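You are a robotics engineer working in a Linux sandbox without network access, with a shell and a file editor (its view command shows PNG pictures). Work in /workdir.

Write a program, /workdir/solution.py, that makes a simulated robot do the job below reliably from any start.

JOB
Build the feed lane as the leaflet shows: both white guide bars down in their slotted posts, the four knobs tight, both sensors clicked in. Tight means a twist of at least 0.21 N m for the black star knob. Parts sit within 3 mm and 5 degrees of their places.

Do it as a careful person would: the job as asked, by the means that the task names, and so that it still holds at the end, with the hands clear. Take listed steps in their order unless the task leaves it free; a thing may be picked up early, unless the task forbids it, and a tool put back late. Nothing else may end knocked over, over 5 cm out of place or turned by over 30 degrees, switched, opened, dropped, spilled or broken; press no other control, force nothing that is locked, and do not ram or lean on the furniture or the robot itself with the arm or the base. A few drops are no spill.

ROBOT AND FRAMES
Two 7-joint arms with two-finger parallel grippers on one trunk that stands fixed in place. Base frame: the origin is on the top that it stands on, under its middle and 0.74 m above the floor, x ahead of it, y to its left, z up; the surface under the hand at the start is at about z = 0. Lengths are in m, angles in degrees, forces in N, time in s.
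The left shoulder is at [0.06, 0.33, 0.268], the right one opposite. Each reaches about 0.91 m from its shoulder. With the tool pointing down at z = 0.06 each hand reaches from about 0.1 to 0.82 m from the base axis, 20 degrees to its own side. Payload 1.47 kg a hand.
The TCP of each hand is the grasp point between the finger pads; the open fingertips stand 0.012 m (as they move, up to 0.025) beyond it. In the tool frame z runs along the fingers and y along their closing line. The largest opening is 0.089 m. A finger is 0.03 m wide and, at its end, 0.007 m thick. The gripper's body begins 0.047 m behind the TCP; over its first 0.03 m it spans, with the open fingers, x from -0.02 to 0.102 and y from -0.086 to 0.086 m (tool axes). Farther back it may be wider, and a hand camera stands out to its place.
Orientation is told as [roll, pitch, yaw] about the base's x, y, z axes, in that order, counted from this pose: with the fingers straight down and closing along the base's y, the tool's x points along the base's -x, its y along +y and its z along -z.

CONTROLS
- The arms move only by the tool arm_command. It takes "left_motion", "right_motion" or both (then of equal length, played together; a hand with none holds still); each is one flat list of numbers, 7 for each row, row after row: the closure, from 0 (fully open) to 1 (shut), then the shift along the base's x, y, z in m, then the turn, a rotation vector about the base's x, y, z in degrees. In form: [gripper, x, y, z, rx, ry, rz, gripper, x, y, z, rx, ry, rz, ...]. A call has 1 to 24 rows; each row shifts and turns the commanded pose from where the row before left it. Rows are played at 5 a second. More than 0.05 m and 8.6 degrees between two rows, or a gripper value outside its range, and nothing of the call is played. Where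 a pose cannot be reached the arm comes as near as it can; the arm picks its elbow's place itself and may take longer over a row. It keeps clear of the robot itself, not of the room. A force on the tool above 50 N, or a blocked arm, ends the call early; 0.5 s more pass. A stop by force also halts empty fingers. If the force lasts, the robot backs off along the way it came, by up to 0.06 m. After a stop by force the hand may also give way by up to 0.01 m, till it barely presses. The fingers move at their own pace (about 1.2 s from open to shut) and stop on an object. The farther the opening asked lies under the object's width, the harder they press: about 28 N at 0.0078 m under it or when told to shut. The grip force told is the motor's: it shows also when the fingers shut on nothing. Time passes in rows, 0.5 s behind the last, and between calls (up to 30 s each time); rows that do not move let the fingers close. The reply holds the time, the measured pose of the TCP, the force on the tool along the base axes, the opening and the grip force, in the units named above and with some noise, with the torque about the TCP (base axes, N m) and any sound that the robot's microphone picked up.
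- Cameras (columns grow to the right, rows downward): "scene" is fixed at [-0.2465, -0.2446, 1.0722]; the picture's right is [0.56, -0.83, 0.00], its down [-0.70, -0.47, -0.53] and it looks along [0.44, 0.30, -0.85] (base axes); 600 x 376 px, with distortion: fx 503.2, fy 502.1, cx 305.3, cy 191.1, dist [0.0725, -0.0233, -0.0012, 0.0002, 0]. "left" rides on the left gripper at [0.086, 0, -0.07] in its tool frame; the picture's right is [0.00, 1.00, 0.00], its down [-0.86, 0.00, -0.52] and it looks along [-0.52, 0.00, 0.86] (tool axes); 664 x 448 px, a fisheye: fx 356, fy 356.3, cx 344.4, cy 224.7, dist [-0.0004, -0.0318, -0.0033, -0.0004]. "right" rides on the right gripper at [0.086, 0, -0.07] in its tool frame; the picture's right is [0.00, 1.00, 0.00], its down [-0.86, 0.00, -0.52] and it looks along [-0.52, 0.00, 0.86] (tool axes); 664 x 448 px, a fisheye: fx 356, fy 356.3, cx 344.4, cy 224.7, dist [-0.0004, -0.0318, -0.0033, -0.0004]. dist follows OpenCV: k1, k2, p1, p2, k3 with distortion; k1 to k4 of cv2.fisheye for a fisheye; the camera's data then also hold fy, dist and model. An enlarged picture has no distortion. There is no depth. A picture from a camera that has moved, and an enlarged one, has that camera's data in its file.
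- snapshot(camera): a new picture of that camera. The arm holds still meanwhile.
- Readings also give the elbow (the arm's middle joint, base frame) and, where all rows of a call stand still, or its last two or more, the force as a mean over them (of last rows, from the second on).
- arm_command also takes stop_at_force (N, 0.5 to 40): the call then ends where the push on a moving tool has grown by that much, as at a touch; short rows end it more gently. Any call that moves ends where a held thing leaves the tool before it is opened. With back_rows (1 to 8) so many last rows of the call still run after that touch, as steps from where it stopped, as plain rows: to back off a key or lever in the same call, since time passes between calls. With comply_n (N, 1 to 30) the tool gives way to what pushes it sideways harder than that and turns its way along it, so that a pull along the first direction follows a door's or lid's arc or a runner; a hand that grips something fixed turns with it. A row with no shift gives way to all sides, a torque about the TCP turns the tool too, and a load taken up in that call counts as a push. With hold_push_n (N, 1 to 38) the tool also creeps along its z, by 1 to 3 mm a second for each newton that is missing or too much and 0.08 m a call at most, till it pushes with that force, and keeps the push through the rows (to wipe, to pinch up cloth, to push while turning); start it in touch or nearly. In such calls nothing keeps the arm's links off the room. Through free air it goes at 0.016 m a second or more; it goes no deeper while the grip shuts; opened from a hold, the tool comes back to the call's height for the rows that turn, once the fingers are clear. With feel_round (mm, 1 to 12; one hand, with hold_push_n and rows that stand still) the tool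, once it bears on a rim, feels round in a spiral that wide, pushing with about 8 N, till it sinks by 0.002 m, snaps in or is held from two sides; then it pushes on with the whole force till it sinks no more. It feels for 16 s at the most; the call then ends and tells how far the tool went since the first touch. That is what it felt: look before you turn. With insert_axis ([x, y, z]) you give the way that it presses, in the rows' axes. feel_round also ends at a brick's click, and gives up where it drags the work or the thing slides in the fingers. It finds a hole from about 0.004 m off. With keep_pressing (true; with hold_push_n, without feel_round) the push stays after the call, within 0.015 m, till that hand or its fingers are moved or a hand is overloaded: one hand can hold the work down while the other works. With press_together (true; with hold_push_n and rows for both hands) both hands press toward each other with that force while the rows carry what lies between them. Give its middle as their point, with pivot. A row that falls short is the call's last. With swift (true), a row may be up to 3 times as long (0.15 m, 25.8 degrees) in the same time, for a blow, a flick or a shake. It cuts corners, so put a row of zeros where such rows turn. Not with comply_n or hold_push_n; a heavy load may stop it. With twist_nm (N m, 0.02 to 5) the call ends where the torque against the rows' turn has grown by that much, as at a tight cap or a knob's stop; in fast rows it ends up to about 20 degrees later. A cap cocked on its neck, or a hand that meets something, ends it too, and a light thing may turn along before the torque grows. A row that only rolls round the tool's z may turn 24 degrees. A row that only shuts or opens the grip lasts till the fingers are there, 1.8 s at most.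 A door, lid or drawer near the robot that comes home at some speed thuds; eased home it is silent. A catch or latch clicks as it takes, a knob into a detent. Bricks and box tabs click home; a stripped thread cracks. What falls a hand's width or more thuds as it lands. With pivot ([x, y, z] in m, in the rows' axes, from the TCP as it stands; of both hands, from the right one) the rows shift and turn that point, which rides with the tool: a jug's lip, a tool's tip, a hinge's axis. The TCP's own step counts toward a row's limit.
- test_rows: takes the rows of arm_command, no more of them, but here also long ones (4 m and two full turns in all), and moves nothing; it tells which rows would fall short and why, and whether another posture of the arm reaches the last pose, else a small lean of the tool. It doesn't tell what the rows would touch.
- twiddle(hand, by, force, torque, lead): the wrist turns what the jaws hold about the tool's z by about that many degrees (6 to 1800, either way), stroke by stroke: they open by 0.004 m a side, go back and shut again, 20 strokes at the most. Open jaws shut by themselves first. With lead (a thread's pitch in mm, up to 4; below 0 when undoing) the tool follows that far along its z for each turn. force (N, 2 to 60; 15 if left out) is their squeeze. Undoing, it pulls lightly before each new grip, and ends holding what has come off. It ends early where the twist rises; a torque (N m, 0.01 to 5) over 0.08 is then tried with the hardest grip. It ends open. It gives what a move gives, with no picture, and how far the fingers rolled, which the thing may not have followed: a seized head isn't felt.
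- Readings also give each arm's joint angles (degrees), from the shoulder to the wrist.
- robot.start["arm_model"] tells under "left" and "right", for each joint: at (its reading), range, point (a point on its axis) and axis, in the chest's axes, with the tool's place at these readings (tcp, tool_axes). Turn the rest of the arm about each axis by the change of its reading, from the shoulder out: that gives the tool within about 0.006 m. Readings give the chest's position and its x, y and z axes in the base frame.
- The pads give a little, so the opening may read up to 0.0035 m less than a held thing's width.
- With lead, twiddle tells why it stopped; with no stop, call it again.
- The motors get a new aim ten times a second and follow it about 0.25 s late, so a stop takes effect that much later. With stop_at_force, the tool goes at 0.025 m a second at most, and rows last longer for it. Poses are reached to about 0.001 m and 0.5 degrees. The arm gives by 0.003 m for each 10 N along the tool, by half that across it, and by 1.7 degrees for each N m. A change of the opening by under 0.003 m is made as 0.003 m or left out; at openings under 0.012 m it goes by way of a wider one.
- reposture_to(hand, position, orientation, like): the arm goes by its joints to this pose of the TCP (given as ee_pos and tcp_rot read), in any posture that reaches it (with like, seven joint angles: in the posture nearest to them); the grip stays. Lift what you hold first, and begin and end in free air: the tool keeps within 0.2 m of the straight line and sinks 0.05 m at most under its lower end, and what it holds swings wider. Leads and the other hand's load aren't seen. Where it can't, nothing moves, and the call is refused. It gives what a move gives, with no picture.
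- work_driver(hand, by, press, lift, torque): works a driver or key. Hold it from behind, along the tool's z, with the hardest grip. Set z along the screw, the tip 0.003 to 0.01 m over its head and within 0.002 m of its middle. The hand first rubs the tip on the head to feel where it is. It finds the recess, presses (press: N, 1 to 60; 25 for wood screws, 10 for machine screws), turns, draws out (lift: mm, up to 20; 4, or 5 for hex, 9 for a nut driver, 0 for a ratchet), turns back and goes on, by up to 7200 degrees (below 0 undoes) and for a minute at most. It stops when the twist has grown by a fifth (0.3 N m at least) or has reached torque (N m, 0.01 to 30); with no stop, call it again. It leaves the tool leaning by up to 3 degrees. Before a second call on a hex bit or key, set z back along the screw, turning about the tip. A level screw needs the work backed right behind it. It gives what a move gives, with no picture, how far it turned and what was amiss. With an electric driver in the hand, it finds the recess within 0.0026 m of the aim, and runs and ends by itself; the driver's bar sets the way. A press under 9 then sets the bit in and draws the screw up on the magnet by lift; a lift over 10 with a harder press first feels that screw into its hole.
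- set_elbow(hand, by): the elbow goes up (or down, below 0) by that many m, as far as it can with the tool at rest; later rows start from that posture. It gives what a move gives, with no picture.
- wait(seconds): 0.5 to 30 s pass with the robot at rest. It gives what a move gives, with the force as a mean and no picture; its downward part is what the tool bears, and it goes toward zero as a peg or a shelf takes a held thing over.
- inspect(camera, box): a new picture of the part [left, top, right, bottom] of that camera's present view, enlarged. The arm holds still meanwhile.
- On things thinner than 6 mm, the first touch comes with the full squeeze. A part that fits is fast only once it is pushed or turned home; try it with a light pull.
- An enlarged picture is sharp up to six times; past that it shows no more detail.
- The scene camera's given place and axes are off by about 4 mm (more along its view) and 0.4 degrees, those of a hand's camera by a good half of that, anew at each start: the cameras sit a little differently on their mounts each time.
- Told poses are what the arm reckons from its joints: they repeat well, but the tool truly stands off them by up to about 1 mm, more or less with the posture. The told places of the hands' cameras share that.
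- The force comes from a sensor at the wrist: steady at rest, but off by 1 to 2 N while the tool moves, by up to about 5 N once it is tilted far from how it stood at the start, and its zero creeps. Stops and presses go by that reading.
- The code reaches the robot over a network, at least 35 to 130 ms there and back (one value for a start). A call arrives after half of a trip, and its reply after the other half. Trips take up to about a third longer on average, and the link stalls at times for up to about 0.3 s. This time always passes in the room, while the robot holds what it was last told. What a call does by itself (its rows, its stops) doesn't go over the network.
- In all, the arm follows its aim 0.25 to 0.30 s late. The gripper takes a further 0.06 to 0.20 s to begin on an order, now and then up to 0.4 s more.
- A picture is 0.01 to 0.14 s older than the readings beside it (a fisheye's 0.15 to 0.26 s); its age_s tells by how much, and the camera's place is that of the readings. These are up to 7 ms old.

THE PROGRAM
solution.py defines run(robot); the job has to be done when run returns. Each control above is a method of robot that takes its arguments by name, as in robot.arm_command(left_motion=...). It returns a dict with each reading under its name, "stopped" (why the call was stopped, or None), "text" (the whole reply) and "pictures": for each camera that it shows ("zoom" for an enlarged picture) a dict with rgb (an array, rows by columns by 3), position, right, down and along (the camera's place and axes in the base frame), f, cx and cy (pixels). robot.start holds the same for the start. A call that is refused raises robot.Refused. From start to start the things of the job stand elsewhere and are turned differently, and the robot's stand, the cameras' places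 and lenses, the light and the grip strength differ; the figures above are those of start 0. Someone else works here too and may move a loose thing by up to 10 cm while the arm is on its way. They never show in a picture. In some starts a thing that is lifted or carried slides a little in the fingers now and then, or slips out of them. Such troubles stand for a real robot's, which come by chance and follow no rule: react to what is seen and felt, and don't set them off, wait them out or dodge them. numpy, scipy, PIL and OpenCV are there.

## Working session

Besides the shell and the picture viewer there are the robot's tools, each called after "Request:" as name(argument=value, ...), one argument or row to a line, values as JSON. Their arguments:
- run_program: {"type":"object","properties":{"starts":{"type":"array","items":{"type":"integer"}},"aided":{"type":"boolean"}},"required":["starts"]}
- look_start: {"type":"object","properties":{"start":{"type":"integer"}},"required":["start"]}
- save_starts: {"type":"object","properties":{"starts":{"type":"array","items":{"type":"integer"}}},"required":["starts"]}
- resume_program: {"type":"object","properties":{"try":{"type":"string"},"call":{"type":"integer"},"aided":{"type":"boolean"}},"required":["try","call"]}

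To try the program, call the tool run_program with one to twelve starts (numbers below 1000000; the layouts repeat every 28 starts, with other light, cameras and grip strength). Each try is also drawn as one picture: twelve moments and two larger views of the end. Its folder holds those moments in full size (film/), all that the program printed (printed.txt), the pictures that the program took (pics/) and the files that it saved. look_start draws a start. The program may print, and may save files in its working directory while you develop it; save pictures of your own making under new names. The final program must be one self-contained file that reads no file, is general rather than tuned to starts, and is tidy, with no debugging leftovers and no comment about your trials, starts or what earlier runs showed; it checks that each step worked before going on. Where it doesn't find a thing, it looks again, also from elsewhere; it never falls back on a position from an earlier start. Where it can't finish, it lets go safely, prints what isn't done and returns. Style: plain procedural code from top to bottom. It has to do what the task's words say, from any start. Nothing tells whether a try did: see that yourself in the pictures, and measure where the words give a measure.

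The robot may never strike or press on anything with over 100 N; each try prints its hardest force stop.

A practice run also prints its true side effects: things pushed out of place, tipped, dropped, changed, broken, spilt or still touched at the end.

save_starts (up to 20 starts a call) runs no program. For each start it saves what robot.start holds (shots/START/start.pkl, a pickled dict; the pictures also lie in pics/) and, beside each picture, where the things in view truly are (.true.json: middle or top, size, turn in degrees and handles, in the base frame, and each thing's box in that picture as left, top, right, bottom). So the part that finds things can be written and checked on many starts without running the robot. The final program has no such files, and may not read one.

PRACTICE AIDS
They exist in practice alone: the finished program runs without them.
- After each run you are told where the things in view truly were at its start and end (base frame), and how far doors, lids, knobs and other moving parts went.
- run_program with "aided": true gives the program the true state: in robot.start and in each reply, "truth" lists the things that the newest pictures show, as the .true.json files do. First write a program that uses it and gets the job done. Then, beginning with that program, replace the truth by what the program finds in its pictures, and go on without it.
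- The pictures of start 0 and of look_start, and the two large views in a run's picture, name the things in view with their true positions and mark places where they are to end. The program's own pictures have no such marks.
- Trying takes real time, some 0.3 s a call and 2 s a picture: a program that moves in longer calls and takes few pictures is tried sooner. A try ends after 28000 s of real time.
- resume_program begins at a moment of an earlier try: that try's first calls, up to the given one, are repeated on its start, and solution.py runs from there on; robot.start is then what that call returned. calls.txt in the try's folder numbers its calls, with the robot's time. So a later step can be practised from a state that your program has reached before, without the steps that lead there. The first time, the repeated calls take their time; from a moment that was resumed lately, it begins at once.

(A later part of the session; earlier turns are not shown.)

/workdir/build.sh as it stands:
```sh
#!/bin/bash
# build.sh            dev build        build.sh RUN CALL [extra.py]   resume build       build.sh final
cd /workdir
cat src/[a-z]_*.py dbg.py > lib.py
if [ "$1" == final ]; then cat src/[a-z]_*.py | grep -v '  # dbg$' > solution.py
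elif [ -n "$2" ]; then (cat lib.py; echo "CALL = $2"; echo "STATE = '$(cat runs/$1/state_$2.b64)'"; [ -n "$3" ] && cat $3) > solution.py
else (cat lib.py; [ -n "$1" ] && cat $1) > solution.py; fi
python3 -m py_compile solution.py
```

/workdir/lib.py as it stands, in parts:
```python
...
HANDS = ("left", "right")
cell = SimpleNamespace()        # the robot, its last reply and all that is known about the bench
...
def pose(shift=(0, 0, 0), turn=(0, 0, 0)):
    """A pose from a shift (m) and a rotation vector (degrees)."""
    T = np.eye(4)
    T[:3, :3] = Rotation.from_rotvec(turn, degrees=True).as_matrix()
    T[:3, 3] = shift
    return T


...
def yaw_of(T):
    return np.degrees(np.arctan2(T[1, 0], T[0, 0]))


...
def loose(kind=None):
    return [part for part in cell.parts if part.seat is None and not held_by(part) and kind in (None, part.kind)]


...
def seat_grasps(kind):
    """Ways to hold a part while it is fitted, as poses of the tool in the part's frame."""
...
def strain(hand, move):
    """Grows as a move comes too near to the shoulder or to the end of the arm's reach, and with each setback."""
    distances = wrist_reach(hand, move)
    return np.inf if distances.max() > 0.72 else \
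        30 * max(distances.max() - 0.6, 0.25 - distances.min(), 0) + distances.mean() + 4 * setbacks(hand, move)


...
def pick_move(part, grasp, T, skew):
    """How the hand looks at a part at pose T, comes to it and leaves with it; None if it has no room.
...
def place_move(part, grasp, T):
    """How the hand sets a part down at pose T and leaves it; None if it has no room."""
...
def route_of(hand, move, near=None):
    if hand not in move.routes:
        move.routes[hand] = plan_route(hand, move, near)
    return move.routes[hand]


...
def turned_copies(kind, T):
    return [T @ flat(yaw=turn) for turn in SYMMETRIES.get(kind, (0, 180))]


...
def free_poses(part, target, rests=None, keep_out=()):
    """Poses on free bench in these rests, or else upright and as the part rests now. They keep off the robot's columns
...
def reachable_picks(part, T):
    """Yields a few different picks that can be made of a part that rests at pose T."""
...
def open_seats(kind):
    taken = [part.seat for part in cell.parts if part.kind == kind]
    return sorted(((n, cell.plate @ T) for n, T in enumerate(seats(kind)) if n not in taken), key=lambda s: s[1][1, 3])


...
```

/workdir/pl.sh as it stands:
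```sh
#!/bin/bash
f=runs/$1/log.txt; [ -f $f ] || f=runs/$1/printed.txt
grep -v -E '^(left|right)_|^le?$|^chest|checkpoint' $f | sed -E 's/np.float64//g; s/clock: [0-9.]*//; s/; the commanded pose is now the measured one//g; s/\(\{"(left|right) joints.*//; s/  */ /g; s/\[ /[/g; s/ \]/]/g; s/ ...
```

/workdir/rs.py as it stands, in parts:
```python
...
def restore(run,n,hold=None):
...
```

```bash
cd /workdir; cat src/h_plan.py
```

```text
# ------------------------------------------------------------------ planning grasps

ORDER = ("strip", "block", "post", "bar", "bridge", "knob", "sensor")
CLEAR_HEIGHT = LAYER + 0.03
ALL_ROUND = range(0, 360, 30)
SYMMETRIES = {"post": (0,), "knob": ALL_ROUND, "sensor": ALL_ROUND}
# Ways to hold a part for fitting: its kind, the turns about its z at which the fingers close on it, its width there,
# the tool's tilts, where the fingertips go (along the tool's x, and up), and a cost.
GRIPS = [("strip", (0, 180), 0.018, (0, 15, -15), (0.04, -0.002), 0),
         ("block", (90, 270), 0.0216, (0, 15, -15), (0, 0.013), 0),
         ("block", (0, 180), 0.0536, (30, -30, 45, -45), (0, 0.012), 0),
         ("post", (0, 180), 0.034, (0, 15, -15, 30, -30), (0, 0.022), 0),
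         ("post", (90, 270), 0.04, (15, -15, 30, -30), (0, 0.022), 2),      # a tilted pad spans the slot
         ("bar", (0, 180), 0.0216, (0, 15, -15), (0, 0.013), 0),
         ("bridge", (90, 270), 0.044, (0, 15, -15), (0, -0.004), 0),
         ("knob", ALL_ROUND, 0.03, (0,), (0, -0.004), 0),
         ("sensor", ALL_ROUND, 0.021, (0, 45, -45, 55, -55), (0, 0.005), 0)]


def seats(kind):
    """Where the parts of a kind belong, in the plate's frame."""
    middle = POCKET_FLOOR + SHAPES[kind].half[2]
    post_top = POCKET_FLOOR + 2 * SHAPES["post"].half[2]
    bridge_top = post_top + 2 * SHAPES["bridge"].half[2]
    return {"strip": [flat(x, 0, middle, 90) for x in (-0.02, 0.02)],
            "block": [flat(0, -0.165, middle, 90)],
            "post": [flat(x, y, middle, -90 * np.sign(y)) for x, y in CORNERS * (0.052, 0.159)],
            "bar": [flat(x, 0, PLATE_TOP + SHAPES["bar"].half[2], 90) for x in (0.052, -0.052)],
            "bridge": [flat(0, y, (post_top + bridge_top) / 2, 90) for y in (-0.166, 0.166)],
            "knob": [flat(x, y, bridge_top + SHAPES["knob"].half[2]) for x, y in STUDS],
            "sensor": [flat(0, y, bridge_top + 0.003) for y in (-0.166, 0.166)]}[kind]


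def tilted_tool(tips, tilt, width):
    """The tool with its fingertips at a point, closing along y and tilted about that line."""
    return pose(tips, (0, tilt, 0)) @ DOWN @ pose((0, 0, -tip_reach(width)))


def seat_grasps(kind):
    """Ways to hold a part while it is fitted, as poses of the tool in the part's frame."""
    found = []
    for _, turns, width, tilts, (along, height), cost in (grip for grip in GRIPS if grip[0] == kind):
        for tilt, turn in product(tilts, turns):
            if kind == "sensor":        # the pads stay off the flange
                tips = (0, 0, height - 0.001 * bool(tilt) + 0.0077 * abs(np.tan(np.radians(tilt))))
            else:                       # the pads' lower corner stays at one height
                tips = (-along, 0, height + 0.0135 * abs(np.sin(np.radians(tilt))))
            found.append(SimpleNamespace(tool=flat(yaw=turn) @ tilted_tool(tips, tilt, width), width=width, cost=cost))
    return found


def squared(kind, T, line):
    """An angular thing's pose once the fingers have closed on it along a line of its own, which they keep level."""
    way = T[:3, :3] @ line
    if SHAPES[kind].spins or abs(way[2]) > 0.67:
        return T
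    return nudged(T, turn=np.degrees(np.arcsin(way[2])) * unit(np.cross((0, 0, 1), way)))


def as_gripped(kind, T, grasp, skew):
    return nudged(squared(kind, T, grasp.tool[:3, 1]), turn=(0, 0, skew))


def bench_grasps(kind, rest):
    """Ways to hold a thing that rests at that pose, for moving it about the bench."""
    half, found = SHAPES[kind].half, []
    round_about_z = SHAPES[kind].spins and abs(rest[2, 2]) > 0.9
    for T in [rest @ flat(yaw=turn) for turn in (range(0, 180, 30) if round_about_z else (0,))]:
        top = T[2, 3] + np.abs(T[2, :3]) @ half
        height = max(top - 0.03, max(2 * T[2, 3] - top, 0) + 0.0025)
        for axis in (1,) if round_about_z else range(3):
            width, held = 2 * half[axis], squared(kind, rest, np.eye(3)[axis])
            if width > 0.07 or abs((held @ inv(rest) @ T)[2, axis]) > 0.3 or (kind, axis) == ("post", 0) and abs(T[2, 2]) > 0.9:
                continue
            heading = np.degrees(np.arctan2(T[1, axis], T[0, axis]))
            holds = list(product(range(-60, 61, 15), (0,), (0, 0.007, -0.007), (height,)))
            if kind == "strip":     # only an end of it may stand clear of the plate; rolling it takes a shallow hold
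                holds += product((0, 15, -15), (0,), (0, 0.11, -0.11, 0.119, -0.119), (height, top - 0.0065))
            if kind == "post" and fallen(kind, T):      # a steep tilt is possible only near its ends
                holds += product((30, -30, 45, -45, 60, -60), (0,), (0.025, -0.025), (height,))
            if kind == "sensor" and not round_about_z and axis < 2:     # the hand may also lean round its axis
                holds += product((0, 10, -10), (20, -20), (0, 0.007, -0.007), (0.0088,))
            for turn, (tilt, roll, aside, level) in product((90, -90), holds):
                lean = np.sin(np.radians(tilt))
                tips = (aside - (0.012 if kind == "knob" else 0.008) * lean, 0, level + 0.0135 * abs(lean) - T[2, 3])
                tool = inv(held) @ flat(*T[:3, 3], heading + turn) @ pose(turn=(roll, 0, 0)) @ tilted_tool(tips, tilt, width)
                if (box_gaps(carry(tool, HOUSING[:, :3]), [(pose(), half)]) - HOUSING[:, 3]).min() > 0.004:
                    found.append(SimpleNamespace(tool=tool, width=width, cost=100 * (abs(aside) + level - height) + 20 * width))
    return found


def slant_of(T):
    return np.degrees(np.arccos(np.clip(-T[2, 2], -1, 1)))


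def backed(T, distance):
    return T @ pose((0, 0, -distance))


def cleared(T, spheres):
    """T raised until the spheres, given in its frame, are over everything on the bench."""
    return raised(T, max(CLEAR_HEIGHT - (carry(T, spheres[:, :3])[:, 2] - spheres[:, 3]).min(), 0.002))


def hand_room(poses, gripper, boxes, guard=True):
    """The least gap that the hand keeps on its way through the poses; it may skim the bench.
    The guard round the robot's columns holds for the hand, not for its load."""
    steps = [poses[0]] + [T for A, B in zip(poses, poses[1:]) for T in between(A, B, 0.012, 5)]
    middles, radii = np.array([carry(T, gripper[:, :3]) for T in steps]), gripper[:, 3]
    columns = np.vstack([cell.mast] + [arm.spheres[arm.links == 0] for arm in cell.arms.values()])
    own = sphere_gap(middles, radii, columns[:, :3], columns[:, 3]).min() - SELF_ROOM if guard else 1
    return min((box_gaps(middles, boxes) - radii).min(), 10 * (middles[..., 2] - radii).min(), own)


def setbacks(hand, move):
    """How often this move has gone wrong before."""
    differences = [apart(T, move.tool) for failed, T in cell.setbacks if failed == hand]
    return sum(distance < 0.03 and angle < 20 for distance, angle in differences)


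def strain(hand, move):
    """Grows as a move comes too near to the shoulder or to the end of the arm's reach, and with each setback."""
    distances = wrist_reach(hand, move)
    return np.inf if distances.max() > 0.72 else \
        30 * max(distances.max() - 0.6, 0.25 - distances.min(), 0) + distances.mean() + 4 * setbacks(hand, move)


def near_boxes(part, T):
    return [(B, half) for B, half in obstacles(part) if box_gaps(T[None, :3, 3], [(B, half + (0, 0, 1))])[0] < 0.4]


def lookout(start, points):
    """The nearest pose, level with `start`, from which the hand's camera has the points in view."""
    poses = [nudged(start, unit(start[:3, 0] * (1, 1, 0)) * shift) for shift in np.arange(0, 0.11, 0.015)]
    return next((T for T in poses if project(lens_at(HANDS[0], T), points)[:, 1].min() > 20), poses[-1])


def pick_move(part, grasp, T, skew):
    """How the hand looks at a part at pose T, comes to it and leaves with it; None if it has no room.
    With a skew, the closing fingers turn the part by that many degrees."""
    tool = as_gripped(part.kind, T, grasp, skew) @ grasp.tool
    if slant_of(tool) > (32 if skew else 62):
        return None
    span = grasp.width + 2 * SHAPES[part.kind].half @ (np.abs(tool[:3, 1] @ T[:3, :3]) - np.abs(grasp.tool[:3, 1]))
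    load, boxes = load_spheres(part.kind, inv(grasp.tool)), near_boxes(part, tool)
    spares = (0.018, 0.012, 0.008, 0.005)[:4 if part.kind == "strip" else 3]
    if hand_room([tool], hand_spheres(span + spares[-1]), boxes) < 0.0015:
        return None
    for spare, back in product(spares, (0.04, 0.11)):
        gripper, out = hand_spheres(span + spare), backed(tool, back)
        start, loaded = cleared(out, gripper), np.vstack([gripper, load])
        room = hand_room([start, out, tool], gripper, boxes)
        if room < (0.0015 if spare < 0.01 else 0.004):
            continue
        lifts = [raised(tool, 0.01), cleared(tool, loaded)]
        snug = min(0.001, room_for(part.kind, T, boxes) - 0.001)
        if slant_of(tool) > 5 and (hand_room(lifts, gripper, boxes) < 0.001 or hand_room(lifts, load, boxes, False) < snug):
            lifts = [lifts[0], raised(out, 0.01), cleared(out, loaded)]
            if hand_room(lifts, load, boxes, False) < snug:
                continue
        return SimpleNamespace(poses=[lookout(start, corners_of(part.kind, T)), start, out, tool, *lifts], tool=tool,
                               gap=span + spare, grasp=grasp, skew=skew, boxes=boxes, routes={},
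                               cost=grasp.cost + abs(skew) / 5 + slant_cost(tool) - 200 * min(room, 0.012) - 50 * spare)
    return None


def place_move(part, grasp, T):
    """How the hand sets a part down at pose T and leaves it; None if it has no room."""
    tool = T @ grasp.tool
    if slant_of(tool) > 62:
        return None
    gripper, boxes = hand_spheres(grasp.width + 0.008), near_boxes(part, tool)
    start = cleared(tool, np.vstack([gripper, load_spheres(part.kind, inv(grasp.tool))]))
    poses = [start, tool, backed(tool, 0.04), cleared(backed(tool, 0.04), gripper)]
    room = hand_room(poses, gripper, boxes)
    return None if room < 0.001 else SimpleNamespace(poses=poses, tool=tool, gap=grasp.width + 0.008, goal=T, boxes=boxes,
                                                     routes={}, cost=slant_cost(tool) - 100 * min(room, 0.012))


def slant_cost(tool):
    return slant_of(tool) / 15 + (slant_of(tool) / 30) ** 2


def route_of(hand, move, near=None):
    if hand not in move.routes:
        move.routes[hand] = plan_route(hand, move, near)
    return move.routes[hand]


def easiest(options, tries=30):
    """The routes of the option (cost, hand, moves) that is cheapest with the arm's postures counted in, or None."""
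    def least_cost(option):
        cost, hand, moves = option
        return cost + sum(getattr(move.routes[hand], "cost", np.inf) for move in moves if hand in move.routes)

    best, least = None, np.inf
    for _ in range(min(tries, len(options))):
        options = sorted(options, key=least_cost)
        _, hand, moves = option = options.pop(0)
        if least_cost(option) >= least - 0.5:
            break
        routes = [route_of(hand, moves[0])]
        routes += [route_of(hand, move, routes[0].way[-1]) for move in moves[1:] if routes[0]]
        if least_cost(option) < least:
            best, least = routes, least_cost(option)
    return best


def picks_of(part, grasps, T):
    """The hands and moves that can take a part from pose T, the easiest first."""
    skews = (0, 15, -15, 30, -30, 45, -45) if part.kind == "sensor" and T[2, 2] < 0.9 else (0,)
    moves = filter(None, (pick_move(part, grasp, T, skew) for grasp, skew in product(grasps, skews) if not skew or grasp.width < 0.03))
    options = [(move.cost + strain(hand, move), hand, move) for move in moves for hand in HANDS if setbacks(hand, move) < 2]
    return sorted((option for option in options if np.isfinite(option[0])), key=lambda option: option[0])


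def turned_copies(kind, T):
    return [T @ flat(yaw=turn) for turn in SYMMETRIES.get(kind, (0, 180))]


def plan_transfer(part, picks, goals, tries=30):
    """The easiest of the picks after which the same hand can set the part down at one of the goals."""
    options = []
    for cost, hand, pick in picks:
        for place in filter(None, (place_move(part, pick.grasp, goal) for goal in goals)):
            turn = apart(pick.tool, place.tool)[1]
            options.append((cost + place.cost + strain(hand, place) + turn / 200, hand, (pick, place)))
    routes = easiest(options, tries)
    return routes and SimpleNamespace(route=routes[0], goals=goals, cost=sum(route.cost for route in routes))


def plan_fitting(part, T, seat, tries=30):
    return plan_transfer(part, picks_of(part, seat_grasps(part.kind), T), turned_copies(part.kind, seat), tries)


def free_spots(part, target, boxes):
    """Places on the bench that are clear of the boxes, those between the arms and toward the target first."""
    xs, ys = np.arange(0.13, cell.wall_x - 0.14, 0.015), cell.plate[1, 3] + np.arange(-0.54, 0.55, 0.015)
    points = np.stack(np.meshgrid(xs, ys, [0.005]), axis=-1).reshape(-1, 3)
    room = box_gaps(points, boxes) - np.sort(SHAPES[part.kind].half)[1 - (part.kind == "bar")]
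    columns = np.array([(0.03, 0, 0)] + [arm.points[0] * (1, 1, 0) for arm in cell.arms.values()])
    crowding = np.maximum(0.2 - norm(points[:, None] - columns, axis=2).min(axis=1), 0)
    cost = np.abs(points[:, 1] - target[1] / 3) + 0.3 * np.abs(points[:, 0] - 0.3) + 2 * crowding - 5 * np.minimum(room, 0.07)
    chosen, (spacing, count) = [], (0.04, 80) if SHAPES[part.kind].span > 0.1 else (0.08, 10)      # long things fit at few
    for k in np.argsort(cost):
        if room[k] > 0.02 and len(chosen) < count and all(norm(points[k, :2] - c) > spacing for c in chosen):
            chosen.append(points[k, :2])
    return chosen


def levelled(part):
    """How a part would rest on the bench with the side down that it has down now."""
    up = np.argmax(np.abs(part.pose[2, :3]))
    level = Rotation.align_vectors([np.sign(part.pose[2, up]) * np.array([0, 0, 1])], [part.pose[:3, up]])[0]
    return nudged(part.pose, (0, 0, SHAPES[part.kind].half[up]) - part.pose[:3, 3], level.as_rotvec(degrees=True))


def free_poses(part, target, rests=None, keep_out=()):
    """Poses on free bench in these rests, or else upright and as the part rests now. They keep off the robot's columns
    and the places where things were lost."""
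    rests = rests or SHAPES[part.kind].rests[:1] + [levelled(part)] * int(part.pose[2, 2] < 0.9)
    columns = [(pose(arm.points[0] * (1, 1, 0)), np.array([0.07, 0.07, 0.3])) for arm in cell.arms.values()]
    boxes = obstacles(part) + columns + [box((-0.12, -0.055, 0), (0.08, 0.055, 0.3)), *keep_out]
    boxes += [(pose(T[:3, 3] * (1, 1, 0)), np.array([0.08, 0.08, 0.1])) for T in cell.lost.values()]
    poses = [flat(*spot, 0, yaw) @ rest for spot in free_spots(part, target, boxes)
             for rest in rests for yaw in (0, 90, 180, 270, 45, 135, 225, 315)]
    return [T for T in poses if room_for(part.kind, T, boxes) > 0.018 and
            (np.abs(corners_of(part.kind, T)[:, :2] - cell.bench.mean(axis=0)) < np.ptp(cell.bench, axis=0) / 2).all()]


def reachable_picks(part, T):
    """Yields a few different picks that can be made of a part that rests at pose T."""
    counts = {}
    for option in picks_of(part, seat_grasps(part.kind) + bench_grasps(part.kind, T), T)[:160]:
        _, hand, move = option
        sort = hand, T[2, 2] < 0.9 and move.grasp.tool[2, 2] < -0.4
        if counts.get(sort, 0) < 3 and route_of(hand, move):
            counts[sort] = counts.get(sort, 0) + 1 / max(route_of(hand, move).cost - 1, 1)
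            yield option


def can_take(part, T):
    return any(reachable_picks(part, T))


def at_its_turn(planner, part, *arguments):
    """Plans for the time when all the kinds that come before this part are fitted."""
    parts, earlier = cell.parts, ORDER[:ORDER.index(part.kind)]
    cell.parts = [p for p in parts if p.kind not in earlier] + \
        [SimpleNamespace(kind=kind, pose=cell.plate @ T, seat=n) for kind in earlier for n, T in enumerate(seats(kind))]
    plan = planner(part, *arguments)
    cell.parts = parts
    return plan


def plan_relay(part, seat, keep_out):
    """A transfer to a place on the bench from which the part can go to its seat; its cost counts both ways."""
    picks, plans = list(reachable_picks(part, part.pose)), []
    for T in free_poses(part, seat[:3, 3], None, keep_out) if picks else ():
        plan = plan_transfer(part, picks, [T], 10)
        onward = plan and at_its_turn(plan_fitting, part, T, seat, 4)
        if onward:
            plan.cost += onward.cost + (T[2, 2] < 0.9)
            plans.append(plan)
            if min(p.cost for p in plans) < 1 + len(plans):
                break
    return min(plans, key=lambda p: p.cost, default=None)


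def can_right(part, T):
    """Whether a part that lies at pose T is easy to take in a hold in which it can be stood up."""
    upright = [flat(*T[:2, 3], 0, yaw) @ SHAPES[part.kind].rests[0] for yaw in (0, 90, 180, 270)]
    grasps = [grasp for grasp in bench_grasps(part.kind, T) if any(place_move(part, grasp, goal) for goal in upright)]
    return any(getattr(route_of(hand, move), "cost", np.inf) < 3 for _, hand, move in picks_of(part, grasps, T)[:4])


def plan_righting(part, seat):
    """A transfer that stands a fallen part up; failing that, one that lays it where that can be done.
    An upturned knob is first laid on its side; a strip is tipped over its edge."""
    form, best, least = SHAPES[part.kind], None, np.inf
    picks = picks_of(part, seat_grasps(part.kind) + bench_grasps(part.kind, part.pose), part.pose)
    if part.kind == "strip":
        rests = [lying(0.014, (37 * np.sign(part.pose[2, 1]), 0, 0))]
    else:
        rests = [form.falls[0] if part.pose[2, 2] < -0.9 else form.rests[0], levelled(part)]
    for rest, drawback in zip(rests, (0, 12)):
        if least > drawback + 2:
            goals = free_poses(part, seat[:3, 3], [rest])
            if abs(rest[2, 2]) < 0.7:
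                goals = islice((T for T in goals if can_right(part, T)), 4)
            if part.pose[2, 2] < -0.9 and not drawback:
                goals = (copy for T in goals for copy in turned_copies(part.kind, T))
            suited = sorted(picks, key=lambda option: option[0] + slant_cost(rest @ option[2].grasp.tool))
            plan = plan_transfer(part, suited[:40], list(goals)[:48], 80)
            if plan and plan.cost + drawback < least:
                best, least = plan, plan.cost + drawback
    return best


def slides(part, boxes):
    """Free straight ways for a low part to slide, the most promising first; a strip slides only lengthwise."""
    here, found = room_for(part.kind, part.pose, boxes), []
    lengthwise = [yaw_of(part.pose) + way + skew for way in (0, 180) for skew in (0, 2, -2, 3.5, -3.5)]
    ways = (np.arange(0.015, 0.15, 0.01), lengthwise) if part.kind == "strip" else (np.arange(0.03, 0.15, 0.023), range(0, 360, 15))
    for length, heading in product(*ways):
        shift = length * flat(yaw=heading)[:3, 0]
        rooms = [room_for(part.kind, nudged(part.pose, k * shift), boxes) for k in np.linspace(0.1, 1, 10)]
        if min(rooms) > min(here, 0.004) - 0.001:
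            found.append((0.2 * length - min(rooms[-1], 0.04), heading, shift))
    return [option[1:] for option in sorted(found, key=lambda option: option[0])]


def push_starts(part, heading, boxes):
    """Where the shut fingers can stand behind a part to push it that way: a cost, the pose and the gap to the part.
    They push with the flat of a finger or, if need be, their edges; near the bench or, if need be, from over the plate."""
    gripper, steps, body = hand_spheres(0), np.arange(0.18, 0, -0.002), [(part.pose, SHAPES[part.kind].half)]
    inward, found = flat(yaw=heading)[:3, 0], []

    def gaps(T):
        return box_gaps(carry(T, gripper[:, :3]) - steps[:, None, None] * inward, body) - gripper[:, 3]

    riding = 10 * norm(np.cross(inward, part.pose[:3, 2])) * (part.kind == "sensor")       # up its round side
    manners = [(90, 0.003, 0), (0, 0.003, 2), (90, PLATE_TOP + 0.0025, 3 + riding)][:1 if part.kind == "strip" else 3]
    for (side, level, cost), flip, lean, tilt in product(manners, (0, 180), (0, 20, -20, 40, -40), (0, 20, -20, 40, -40, 55, -55)):
        tool = flat(*part.pose[:2, 3], 0, heading + side + flip) @ pose(turn=(lean, 0, 0)) @ pose(turn=(0, tilt, 0)) @ DOWN
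        if slant_of(tool) > 57 or part.kind == "strip" and lean and tilt:       # a corner would steer it aside
            continue
        tool = raised(tool, level - (carry(tool, gripper[:, :3])[:, 2] - gripper[:, 3]).min())
        tool = nudged(tool, -tool[:3, 2] * (1, 1, 0) * (level + 0.009 - tool[2, 3]) / tool[2, 2])
        for aside in 0.004 * np.array([0, 1, -1, 2, -2, 3, -3]):
            T = nudged(tool, aside * np.cross(inward, (0, 0, 1)))
            touch, sphere = next(iter(np.argwhere(gaps(T) < 0)), (0, 0))
            start = min(np.cumprod(gaps(backed(T, back)).min(axis=1) > 0.003).sum() for back in (0, 0.015, 0.03, 0.045)) - 1
            if start < 0 or not 0 < touch - start < 16 or gripper[sphere, 2] < -0.01:
                break
            T = nudged(T, -inward * steps[start])
            if hand_room([T], gripper, boxes) > 0.002:
                found.append((cost + slant_cost(T) + 100 * abs(aside), T, steps[start] - steps[touch] + 0.003))
                break
    return found


def push_move(tool, shift, boxes):
    """How the shut fingers come down to a pose, go on by a shift and leave; None if they have no room."""
    gripper, out = hand_spheres(0), backed(tool, 0.045)
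    poses = [cleared(out, gripper), out, tool, *(nudged(T, shift) for T in (tool, out, cleared(out, gripper)))]
    return None if hand_room(poses, gripper, boxes) < 0.002 else SimpleNamespace(
        poses=poses, tool=tool, gap=0, boxes=boxes, routes={})


def plan_push(part):
    """A route to push a low part over the bench to where it can be taken, or None."""
    boxes, starts, best, least = near_boxes(part, part.pose), {}, None, np.inf
    low = corners_of(part.kind, part.pose)[:, 2].max() < 0.043
    for tried, (heading, shift) in enumerate(slides(part, boxes) if low else ()):
        if least < 4 + tried / 3:
            break
        if heading not in starts:
            starts[heading] = push_starts(part, heading, boxes)
        moves = [(cost, push_move(T, shift + gap * unit(shift), boxes)) for cost, T, gap in starts[heading]]
        options = [(cost + strain(hand, move), hand, (move,))
                   for cost, move in moves if move for hand in HANDS if not setbacks(hand, move)]
        pick = options and next(reachable_picks(part, nudged(part.pose, shift)), None)
        routes = pick and easiest(options, 60)
        if routes:
            cost = next(c for c, move in moves if move is routes[0].move) / 2 + routes[0].cost + route_of(*pick[1:]).cost
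            if cost < least:
                best, least = routes[0], cost
    return best


def plan_reach(part, height, gap, tilts=(0,), swing=0):
    """A route that takes the TCP down on a fitted part's axis, till the fingertips are at a height over its middle,
    with room to swing that far each way."""
    options = []
    for yaw, tilt in product(range(0, 360, 15), tilts):
        tool = part.pose @ flat(yaw=yaw) @ tilted_tool((0, 0, height + 0.0135 * abs(np.sin(np.radians(tilt)))), tilt, gap)
        tool[:2, 3] = part.pose[:2, 3]
        poses = [cleared(tool, hand_spheres(gap))] + [nudged(tool, turn=(0, 0, k * swing)) for k in (0, 1, -1)]
        move = SimpleNamespace(poses=poses, tool=tool, gap=gap, boxes=near_boxes(part, tool), routes={})
        if hand_room(poses, hand_spheres(gap), move.boxes) > 0.001:
            options += [(strain(hand, move) + slant_cost(tool) + apart(tcp(hand), tool)[0] +
                         apart(tcp(hand), tool)[1] / 200, hand, (move,)) for hand in HANDS]
    routes = easiest(options, 100)
    if not routes:
        cell.setbacks = []
        raise Trouble(f"the {part.kind} cannot be reached on its seat")
    return routes[0]
```

```bash
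cd /workdir; cat rs.py; ls runs/032_start118 | grep state | tr '\n' ' '; cat dbg.py
```

```text
from kv import *
import zlib,base64,re
def restore(run,n,hold=None):
    s=int(run.split('start')[1]); fake(s%28 if s%28<14 else 0)
    cs=sorted(int(re.findall(r'state_(\d+)',f)[0]) for f in glob.glob(f'runs/{run}/state_*.b64')); c=max(x for x in cs if x<=n)
    st=pickle.loads(zlib.decompress(base64.b64decode(open(f'runs/{run}/state_{c}.b64').read()))); lens=cell.lens; vars(cell).update(st)
    cell.arms={h:build_arm2(h) for h in HANDS}
    C={c[0]:c for c in pickle.load(open(f'runs/{run}/calls.pkl','rb'))}
    while 'left_ee_pos' not in C[n][3]: n-=1
    cell.reply=C[n][3]; cell.aim={h:tcp(h) for h in HANDS}
    if hold:
        h,kind=hold; p=min(loose(kind),key=lambda p:norm(p.pose[:2,3]-tcp(h)[:2,3])); cell.held[h]=p
        p.grasp=min(seat_grasps(kind),key=lambda g:apart(p.pose@g.tool,tcp(h))[1]); p.grip=inv(p.grasp.tool)
    return C
def pic_at(run,C,n):
    """the picture of call n (snapshot/inspect), as the program read it"""
    fs=sorted(glob.glob(f'runs/{run}/pics/*.png')); shots=[c for c in sorted(C) if C[c][1] in ('snapshot','inspect')]
    txt=open(f'runs/{run}/calls.txt').read()
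    m=n
    while 'left_ee_pos' not in C[m][3]: m-=1
    cell.reply=C[m][3]
    fs=[f for f in fs if int(os.path.basename(f).split('_')[0])>0]
    fs.sort(key=lambda f:int(os.path.basename(f).split('_')[0]))
    f=fs[len(fs)-len(shots)+shots.index(n)] if len(fs)>=len(shots) else None
    return read_picture(C[n][2]['camera'],dev.load(f)),f
state_107.b64 state_167.b64 state_204.b64 state_229.b64 state_257.b64 state_271.b64 state_323.b64 state_349.b64 state_421.b64 state_456.b64 state_477.b64 state_552.b64 state_585.b64 state_620.b64 state_676.b64 state_743.b64 state_775.b64 state_782.b64 state_824.b64 state_85.b64 state_852.b64 state_882.b64 state_912.b64 state_939.b64 state_970.b64 state_972.b64 state_979.b64 

# ---- dev harness
import pickle, zlib, base64, traceback
np.set_printoptions(precision=3, suppress=True, linewidth=200)
import builtins, time
DEV = SimpleNamespace(n=0, pics=[], t0=time.time(), keep=True, said=[], file=None, cap=1500)
def log(*a):
    if DEV.file is None: DEV.file = open('log.txt', 'w')
    builtins.print(f"[{DEV.n} {cell.reply.get('clock', 0):.0f}s]", *[np.round(x, 2 if np.abs(x).max() > 1.5 else 3) if isinstance(x, (float, np.ndarray, np.floating)) else x for x in a], flush=True, file=DEV.file)
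def dev_print(text):
    log(text); DEV.said.append(f'{DEV.n}:{text}')
def keep(pictures, tag, kind, T):
    if not DEV.keep: return
    out = []
    for p in pictures:
        q = SimpleNamespace(**vars(p)); q.rgb = cv2.imencode('.png', p.rgb.astype(np.uint8))[1]; q.slopes = q.colours = None; q.fingers = [F for _, F in p.fingers]; out.append(q)
    pickle.dump(dict(pics=out, tag=tag, kind=kind, T=T, parts=[dict(kind=p.kind, pose=place_of(p), seat=p.seat, held=held_by(p)) for p in cell.parts], plate=cell.plate), open(f'k_{DEV.n:04d}_{tag}.pkl', 'wb'))
def extras():
    r = cell.reply
    return {k[-28:]: v for k, v in r.items() if not k.startswith(('left_', 'right_', 'chest', 'head')) and 'allow' not in k and k not in ('clock', 'stopped', 'text', 'pictures', 'truth')} or ''
def checkpoint():
    st = {k: v for k, v in vars(cell).items() if k not in ('robot', 'reply', 'lens')}
    st['lens'] = {h: SimpleNamespace(**{**vars(l), 'rgb': np.zeros(l.rgb.shape[:2], np.uint8), 'fingers': [], 'slopes': None, 'colours': None}) for h, l in cell.lens.items()}
    open(f'state_{DEV.n}.b64', 'wb').write(base64.b64encode(zlib.compress(pickle.dumps(st))))
    log('checkpoint')
class Counted:
    def __init__(self, robot): self.r = robot; self.start = robot.start; self.Refused = robot.Refused
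    def __getattr__(self, name):
        f = getattr(self.r, name)
        def g(**k):
            DEV.n += 1
            if DEV.n > DEV.cap: raise SystemError('cap')
            r = f(**k)
            if r.get('stopped') and not {'stop_at_force', 'feel_round', 'torque'} & set(k): log(f'   <{name} stopped: {r["stopped"]}>')
            if name != 'twiddle' and r.get('heard'): log('   <heard', r['heard'], '>')
            DEV.pics.append((DEV.n, name, k, {a: b for a, b in r.items() if a not in ('pictures', 'truth', 'text')}))
            return r
        return g
real_run = run
def run(robot):
    robot = Counted(robot); globals()['print'] = dev_print
    try:
        if 'STATE' in globals():
            vars(cell).update(pickle.loads(zlib.decompress(base64.b64decode(STATE)))); cell.robot, cell.reply, DEV.n = robot, robot.start, CALL; vars(cell).setdefault('lost_at', None); vars(cell).setdefault('lost', {}); vars(cell).setdefault('heard', ''); vars(cell).setdefault('camera_place', {h: np.array([.086, 0, -.07]) for h in HANDS}); cell.arms = {h: build_arm2(h) for h in HANDS}
            resumed()
        else:
            real_run(robot)
    except Exception:
        log(traceback.format_exc(limit=-6)); DEV.said.append(traceback.format_exc(limit=-2)[-400:])
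    log('end', round(time.time() - DEV.t0), 's real', round(time.process_time()), 's cpu')
    pickle.dump(DEV.pics, open('calls.pkl', 'wb'))
    builtins.print(len(DEV.said), 'said;', DEV.n, 'calls;', ' | '.join(t[:70] for t in DEV.said[:-1])[:300], DEV.said[-1:])
def resumed():
    build()

def build_arm2(hand):
    arm = cell.arms[hand]; mirror = np.array([1, -np.sign(arm.points[0][1]), 1])
    groups = [(link, beads(arm.points[0] + mirror * a, arm.points[0] + mirror * b, r)) for link, a, b, r in ARM_CAPSULES]
    arm.spheres, arm.links = np.vstack([s for _, s in groups]), np.concatenate([[link] * len(s) for link, s in groups])
    return arm
```

```bash
cd /workdir; ./build.sh; cat > t92.py <<'E'
from rs import *
import time
C=restore('032_start118',824)
print(cell.plate[:3,3], [(p.kind,np.round(p.pose[:3,3],3),round(yaw_of(p.pose)),p.seat) for p in cell.parts if p.kind in('bar','post')])
bar=loose('bar')[0]
print(cell.setbacks)
for g in seat_grasps('bar'):
    m=pick_move(bar,g,bar.pose,0)
    print(np.round(g.tool[:3,2],2), m and round(m.cost,2), [ (h,round(strain(h,m),2), getattr(route_of(h,m),'cost',None)) for h in HANDS] if m else '')
    for _,T in open_seats('bar'):
        for G in turned_copies('bar',T):
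            pm=place_move(bar,g,G); print('     place',np.round(G[:3,3],3), pm and [ (h,round(strain(h,pm),2), getattr(route_of(h,pm),'cost',None)) for h in HANDS])
print(len(list(reachable_picks(bar,bar.pose))), len(free_poses(bar,open_seats('bar')[0][1][:3,3])))
E
OMP_NUM_THREADS=1 python3 t92.py; for r in 028 030 027 026; do for s in 6 34 62 90; do [ -d runs/${r}_start$s ] && (echo $r $s; ./pl.sh ${r}_start$s | grep -E '(plan|relay) bar'); done; done
```

```text
[ 0.285 -0.25   0.   ] [('post', array([ 0.337, -0.091,  0.063]), -90, 2), ('post', array([ 0.233, -0.091,  0.063]), -90, 3), ('bar', array([0.37 , 0.023, 0.049]), 3, None), ('post', array([ 0.233, -0.409,  0.063]), 90, 0), ('post', array([ 0.337, -0.409,  0.063]), 90, 1), ('post', array([ 0.237, -0.164,  0.047]), -12, None), ('bar', array([ 0.337, -0.25 ,  0.065]), 90, 0)]
[('right', array([[ 0.001,  1.   , -0.   ,  0.305],
       [ 1.   , -0.001, -0.   , -0.21 ],
       [-0.   ,  0.   , -1.   ,  0.042],
       [ 0.   ,  0.   ,  0.   ,  1.   ]])), ('right', array([[-0.763,  0.087, -0.64 ,  0.391],
       [ 0.067,  0.996,  0.056, -0.379],
       [ 0.643,  0.   , -0.766,  0.03 ],
       [ 0.   ,  0.   ,  0.   ,  1.   ]])), ('right', array([[-0.997,  0.082,  0.   ,  0.388],
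       [ 0.082,  0.997, -0.   , -0.327],
       [-0.   ,  0.   , -1.   ,  0.027],
       [ 0.   ,  0.   ,  0.   ,  1.   ]])), ('right', array([[ 0.   ,  1.   , -0.   ,  0.445],
       [ 1.   , -0.   , -0.   , -0.195],
       [-0.   ,  0.   , -1.   ,  0.031],
       [ 0.   ,  0.   ,  0.   ,  1.   ]])), ('right', array([[-1.   ,  0.001,  0.   ,  0.285],
       [ 0.001,  1.   , -0.   , -0.415],
       [-0.   ,  0.   , -1.   ,  0.076],
       [ 0.   ,  0.   ,  0.   ,  1.   ]])), ('right', array([[-0.001, -1.   ,  0.   ,  0.337],
       [-1.   ,  0.001,  0.   , -0.409],
       [-0.   ,  0.   , -1.   ,  0.11 ],
       [ 0.   ,  0.   ,  0.   ,  1.   ]])), ('right', array([[-0.999,  0.034, -0.   ,  0.392],
       [ 0.034,  0.999,  0.   , -0.52 ],
       [ 0.   , -0.   , -1.   ,  0.087],
       [ 0.   ,  0.   ,  0.   ,  1.   ]]))]
[ 0.  0. -1.] -3.3 [('left', np.float64(0.46), np.float64(0.0)), ('right', np.float64(0.49), np.float64(0.0))]
     place [ 0.233 -0.25   0.065] [('left', np.float64(2.33), np.float64(0.0)), ('right', np.float64(1.54), np.float64(3.26655801833223))]
     place [ 0.233 -0.25   0.065] [('left', np.float64(2.33), np.float64(0.0020498127107998697)), ('right', np.float64(1.54), np.float64(3.2769807047839588))]
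[-0.  0. -1.] -3.3 [('left', np.float64(0.47), np.float64(0.0)), ('right', np.float64(0.5), np.float64(0.0))]
     place [ 0.233 -0.25   0.065] [('left', np.float64(2.33), np.float64(0.0016376273595255953)), ('right', np.float64(1.54), np.float64(3.2856318214914455))]
     place [ 0.233 -0.25   0.065] [('left', np.float64(2.33), np.float64(0.0)), ('right', np.float64(1.54), np.float64(5.836852242333439))]
[-0.26  0.   -0.97] -2.05 [('left', np.float64(0.51), np.float64(0.0)), ('right', np.float64(0.54), np.float64(0.0))]
     place [ 0.233 -0.25   0.065] [('left', np.float64(0.56), np.float64(0.0)), ('right', np.float64(0.54), np.float64(1.7390160333568285))]
     place [ 0.233 -0.25   0.065] [('left', np.float64(4.22), None), ('right', np.float64(2.07), np.float64(8.649989399696777))]
[ 0.26 -0.   -0.97] -2.05 [('left', np.float64(0.42), np.float64(0.0)), ('right', np.float64(0.45), np.float64(0.0))]
     place [ 0.233 -0.25   0.065] [('left', np.float64(4.22), None), ('right', np.float64(2.07), np.float64(8.671479435054888))]
     place [ 0.233 -0.25   0.065] [('left', np.float64(0.56), np.float64(0.0)), ('right', np.float64(0.54), np.float64(1.7406318190793069))]
[ 0.26  0.   -0.97] -2.05 [('left', np.float64(0.41), np.float64(0.0)), ('right', np.float64(0.44), np.float64(0.0))]
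     place [ 0.233 -0.25   0.065] [('left', np.float64(4.22), None), ('right', np.float64(2.07), np.float64(16.027011515033074))]
     place [ 0.233 -0.25   0.065] [('left', np.float64(0.56), np.float64(0.0)), ('right', np.float64(0.54), np.float64(1.7410497617763099))]
[-0.26  0.   -0.97] -2.05 [('left', np.float64(0.77), np.float64(0.0)), ('right', np.float64(1.8), np.float64(0.0))]
     place [ 0.233 -0.25   0.065] [('left', np.float64(0.56), np.float64(0.0)), ('right', np.float64(0.54), np.float64(1.7377592948623903))]
     place [ 0.233 -0.25   0.065] [('left', np.float64(4.22), None), ('right', np.float64(2.07), np.float64(8.639450941292736))]
6 144
```

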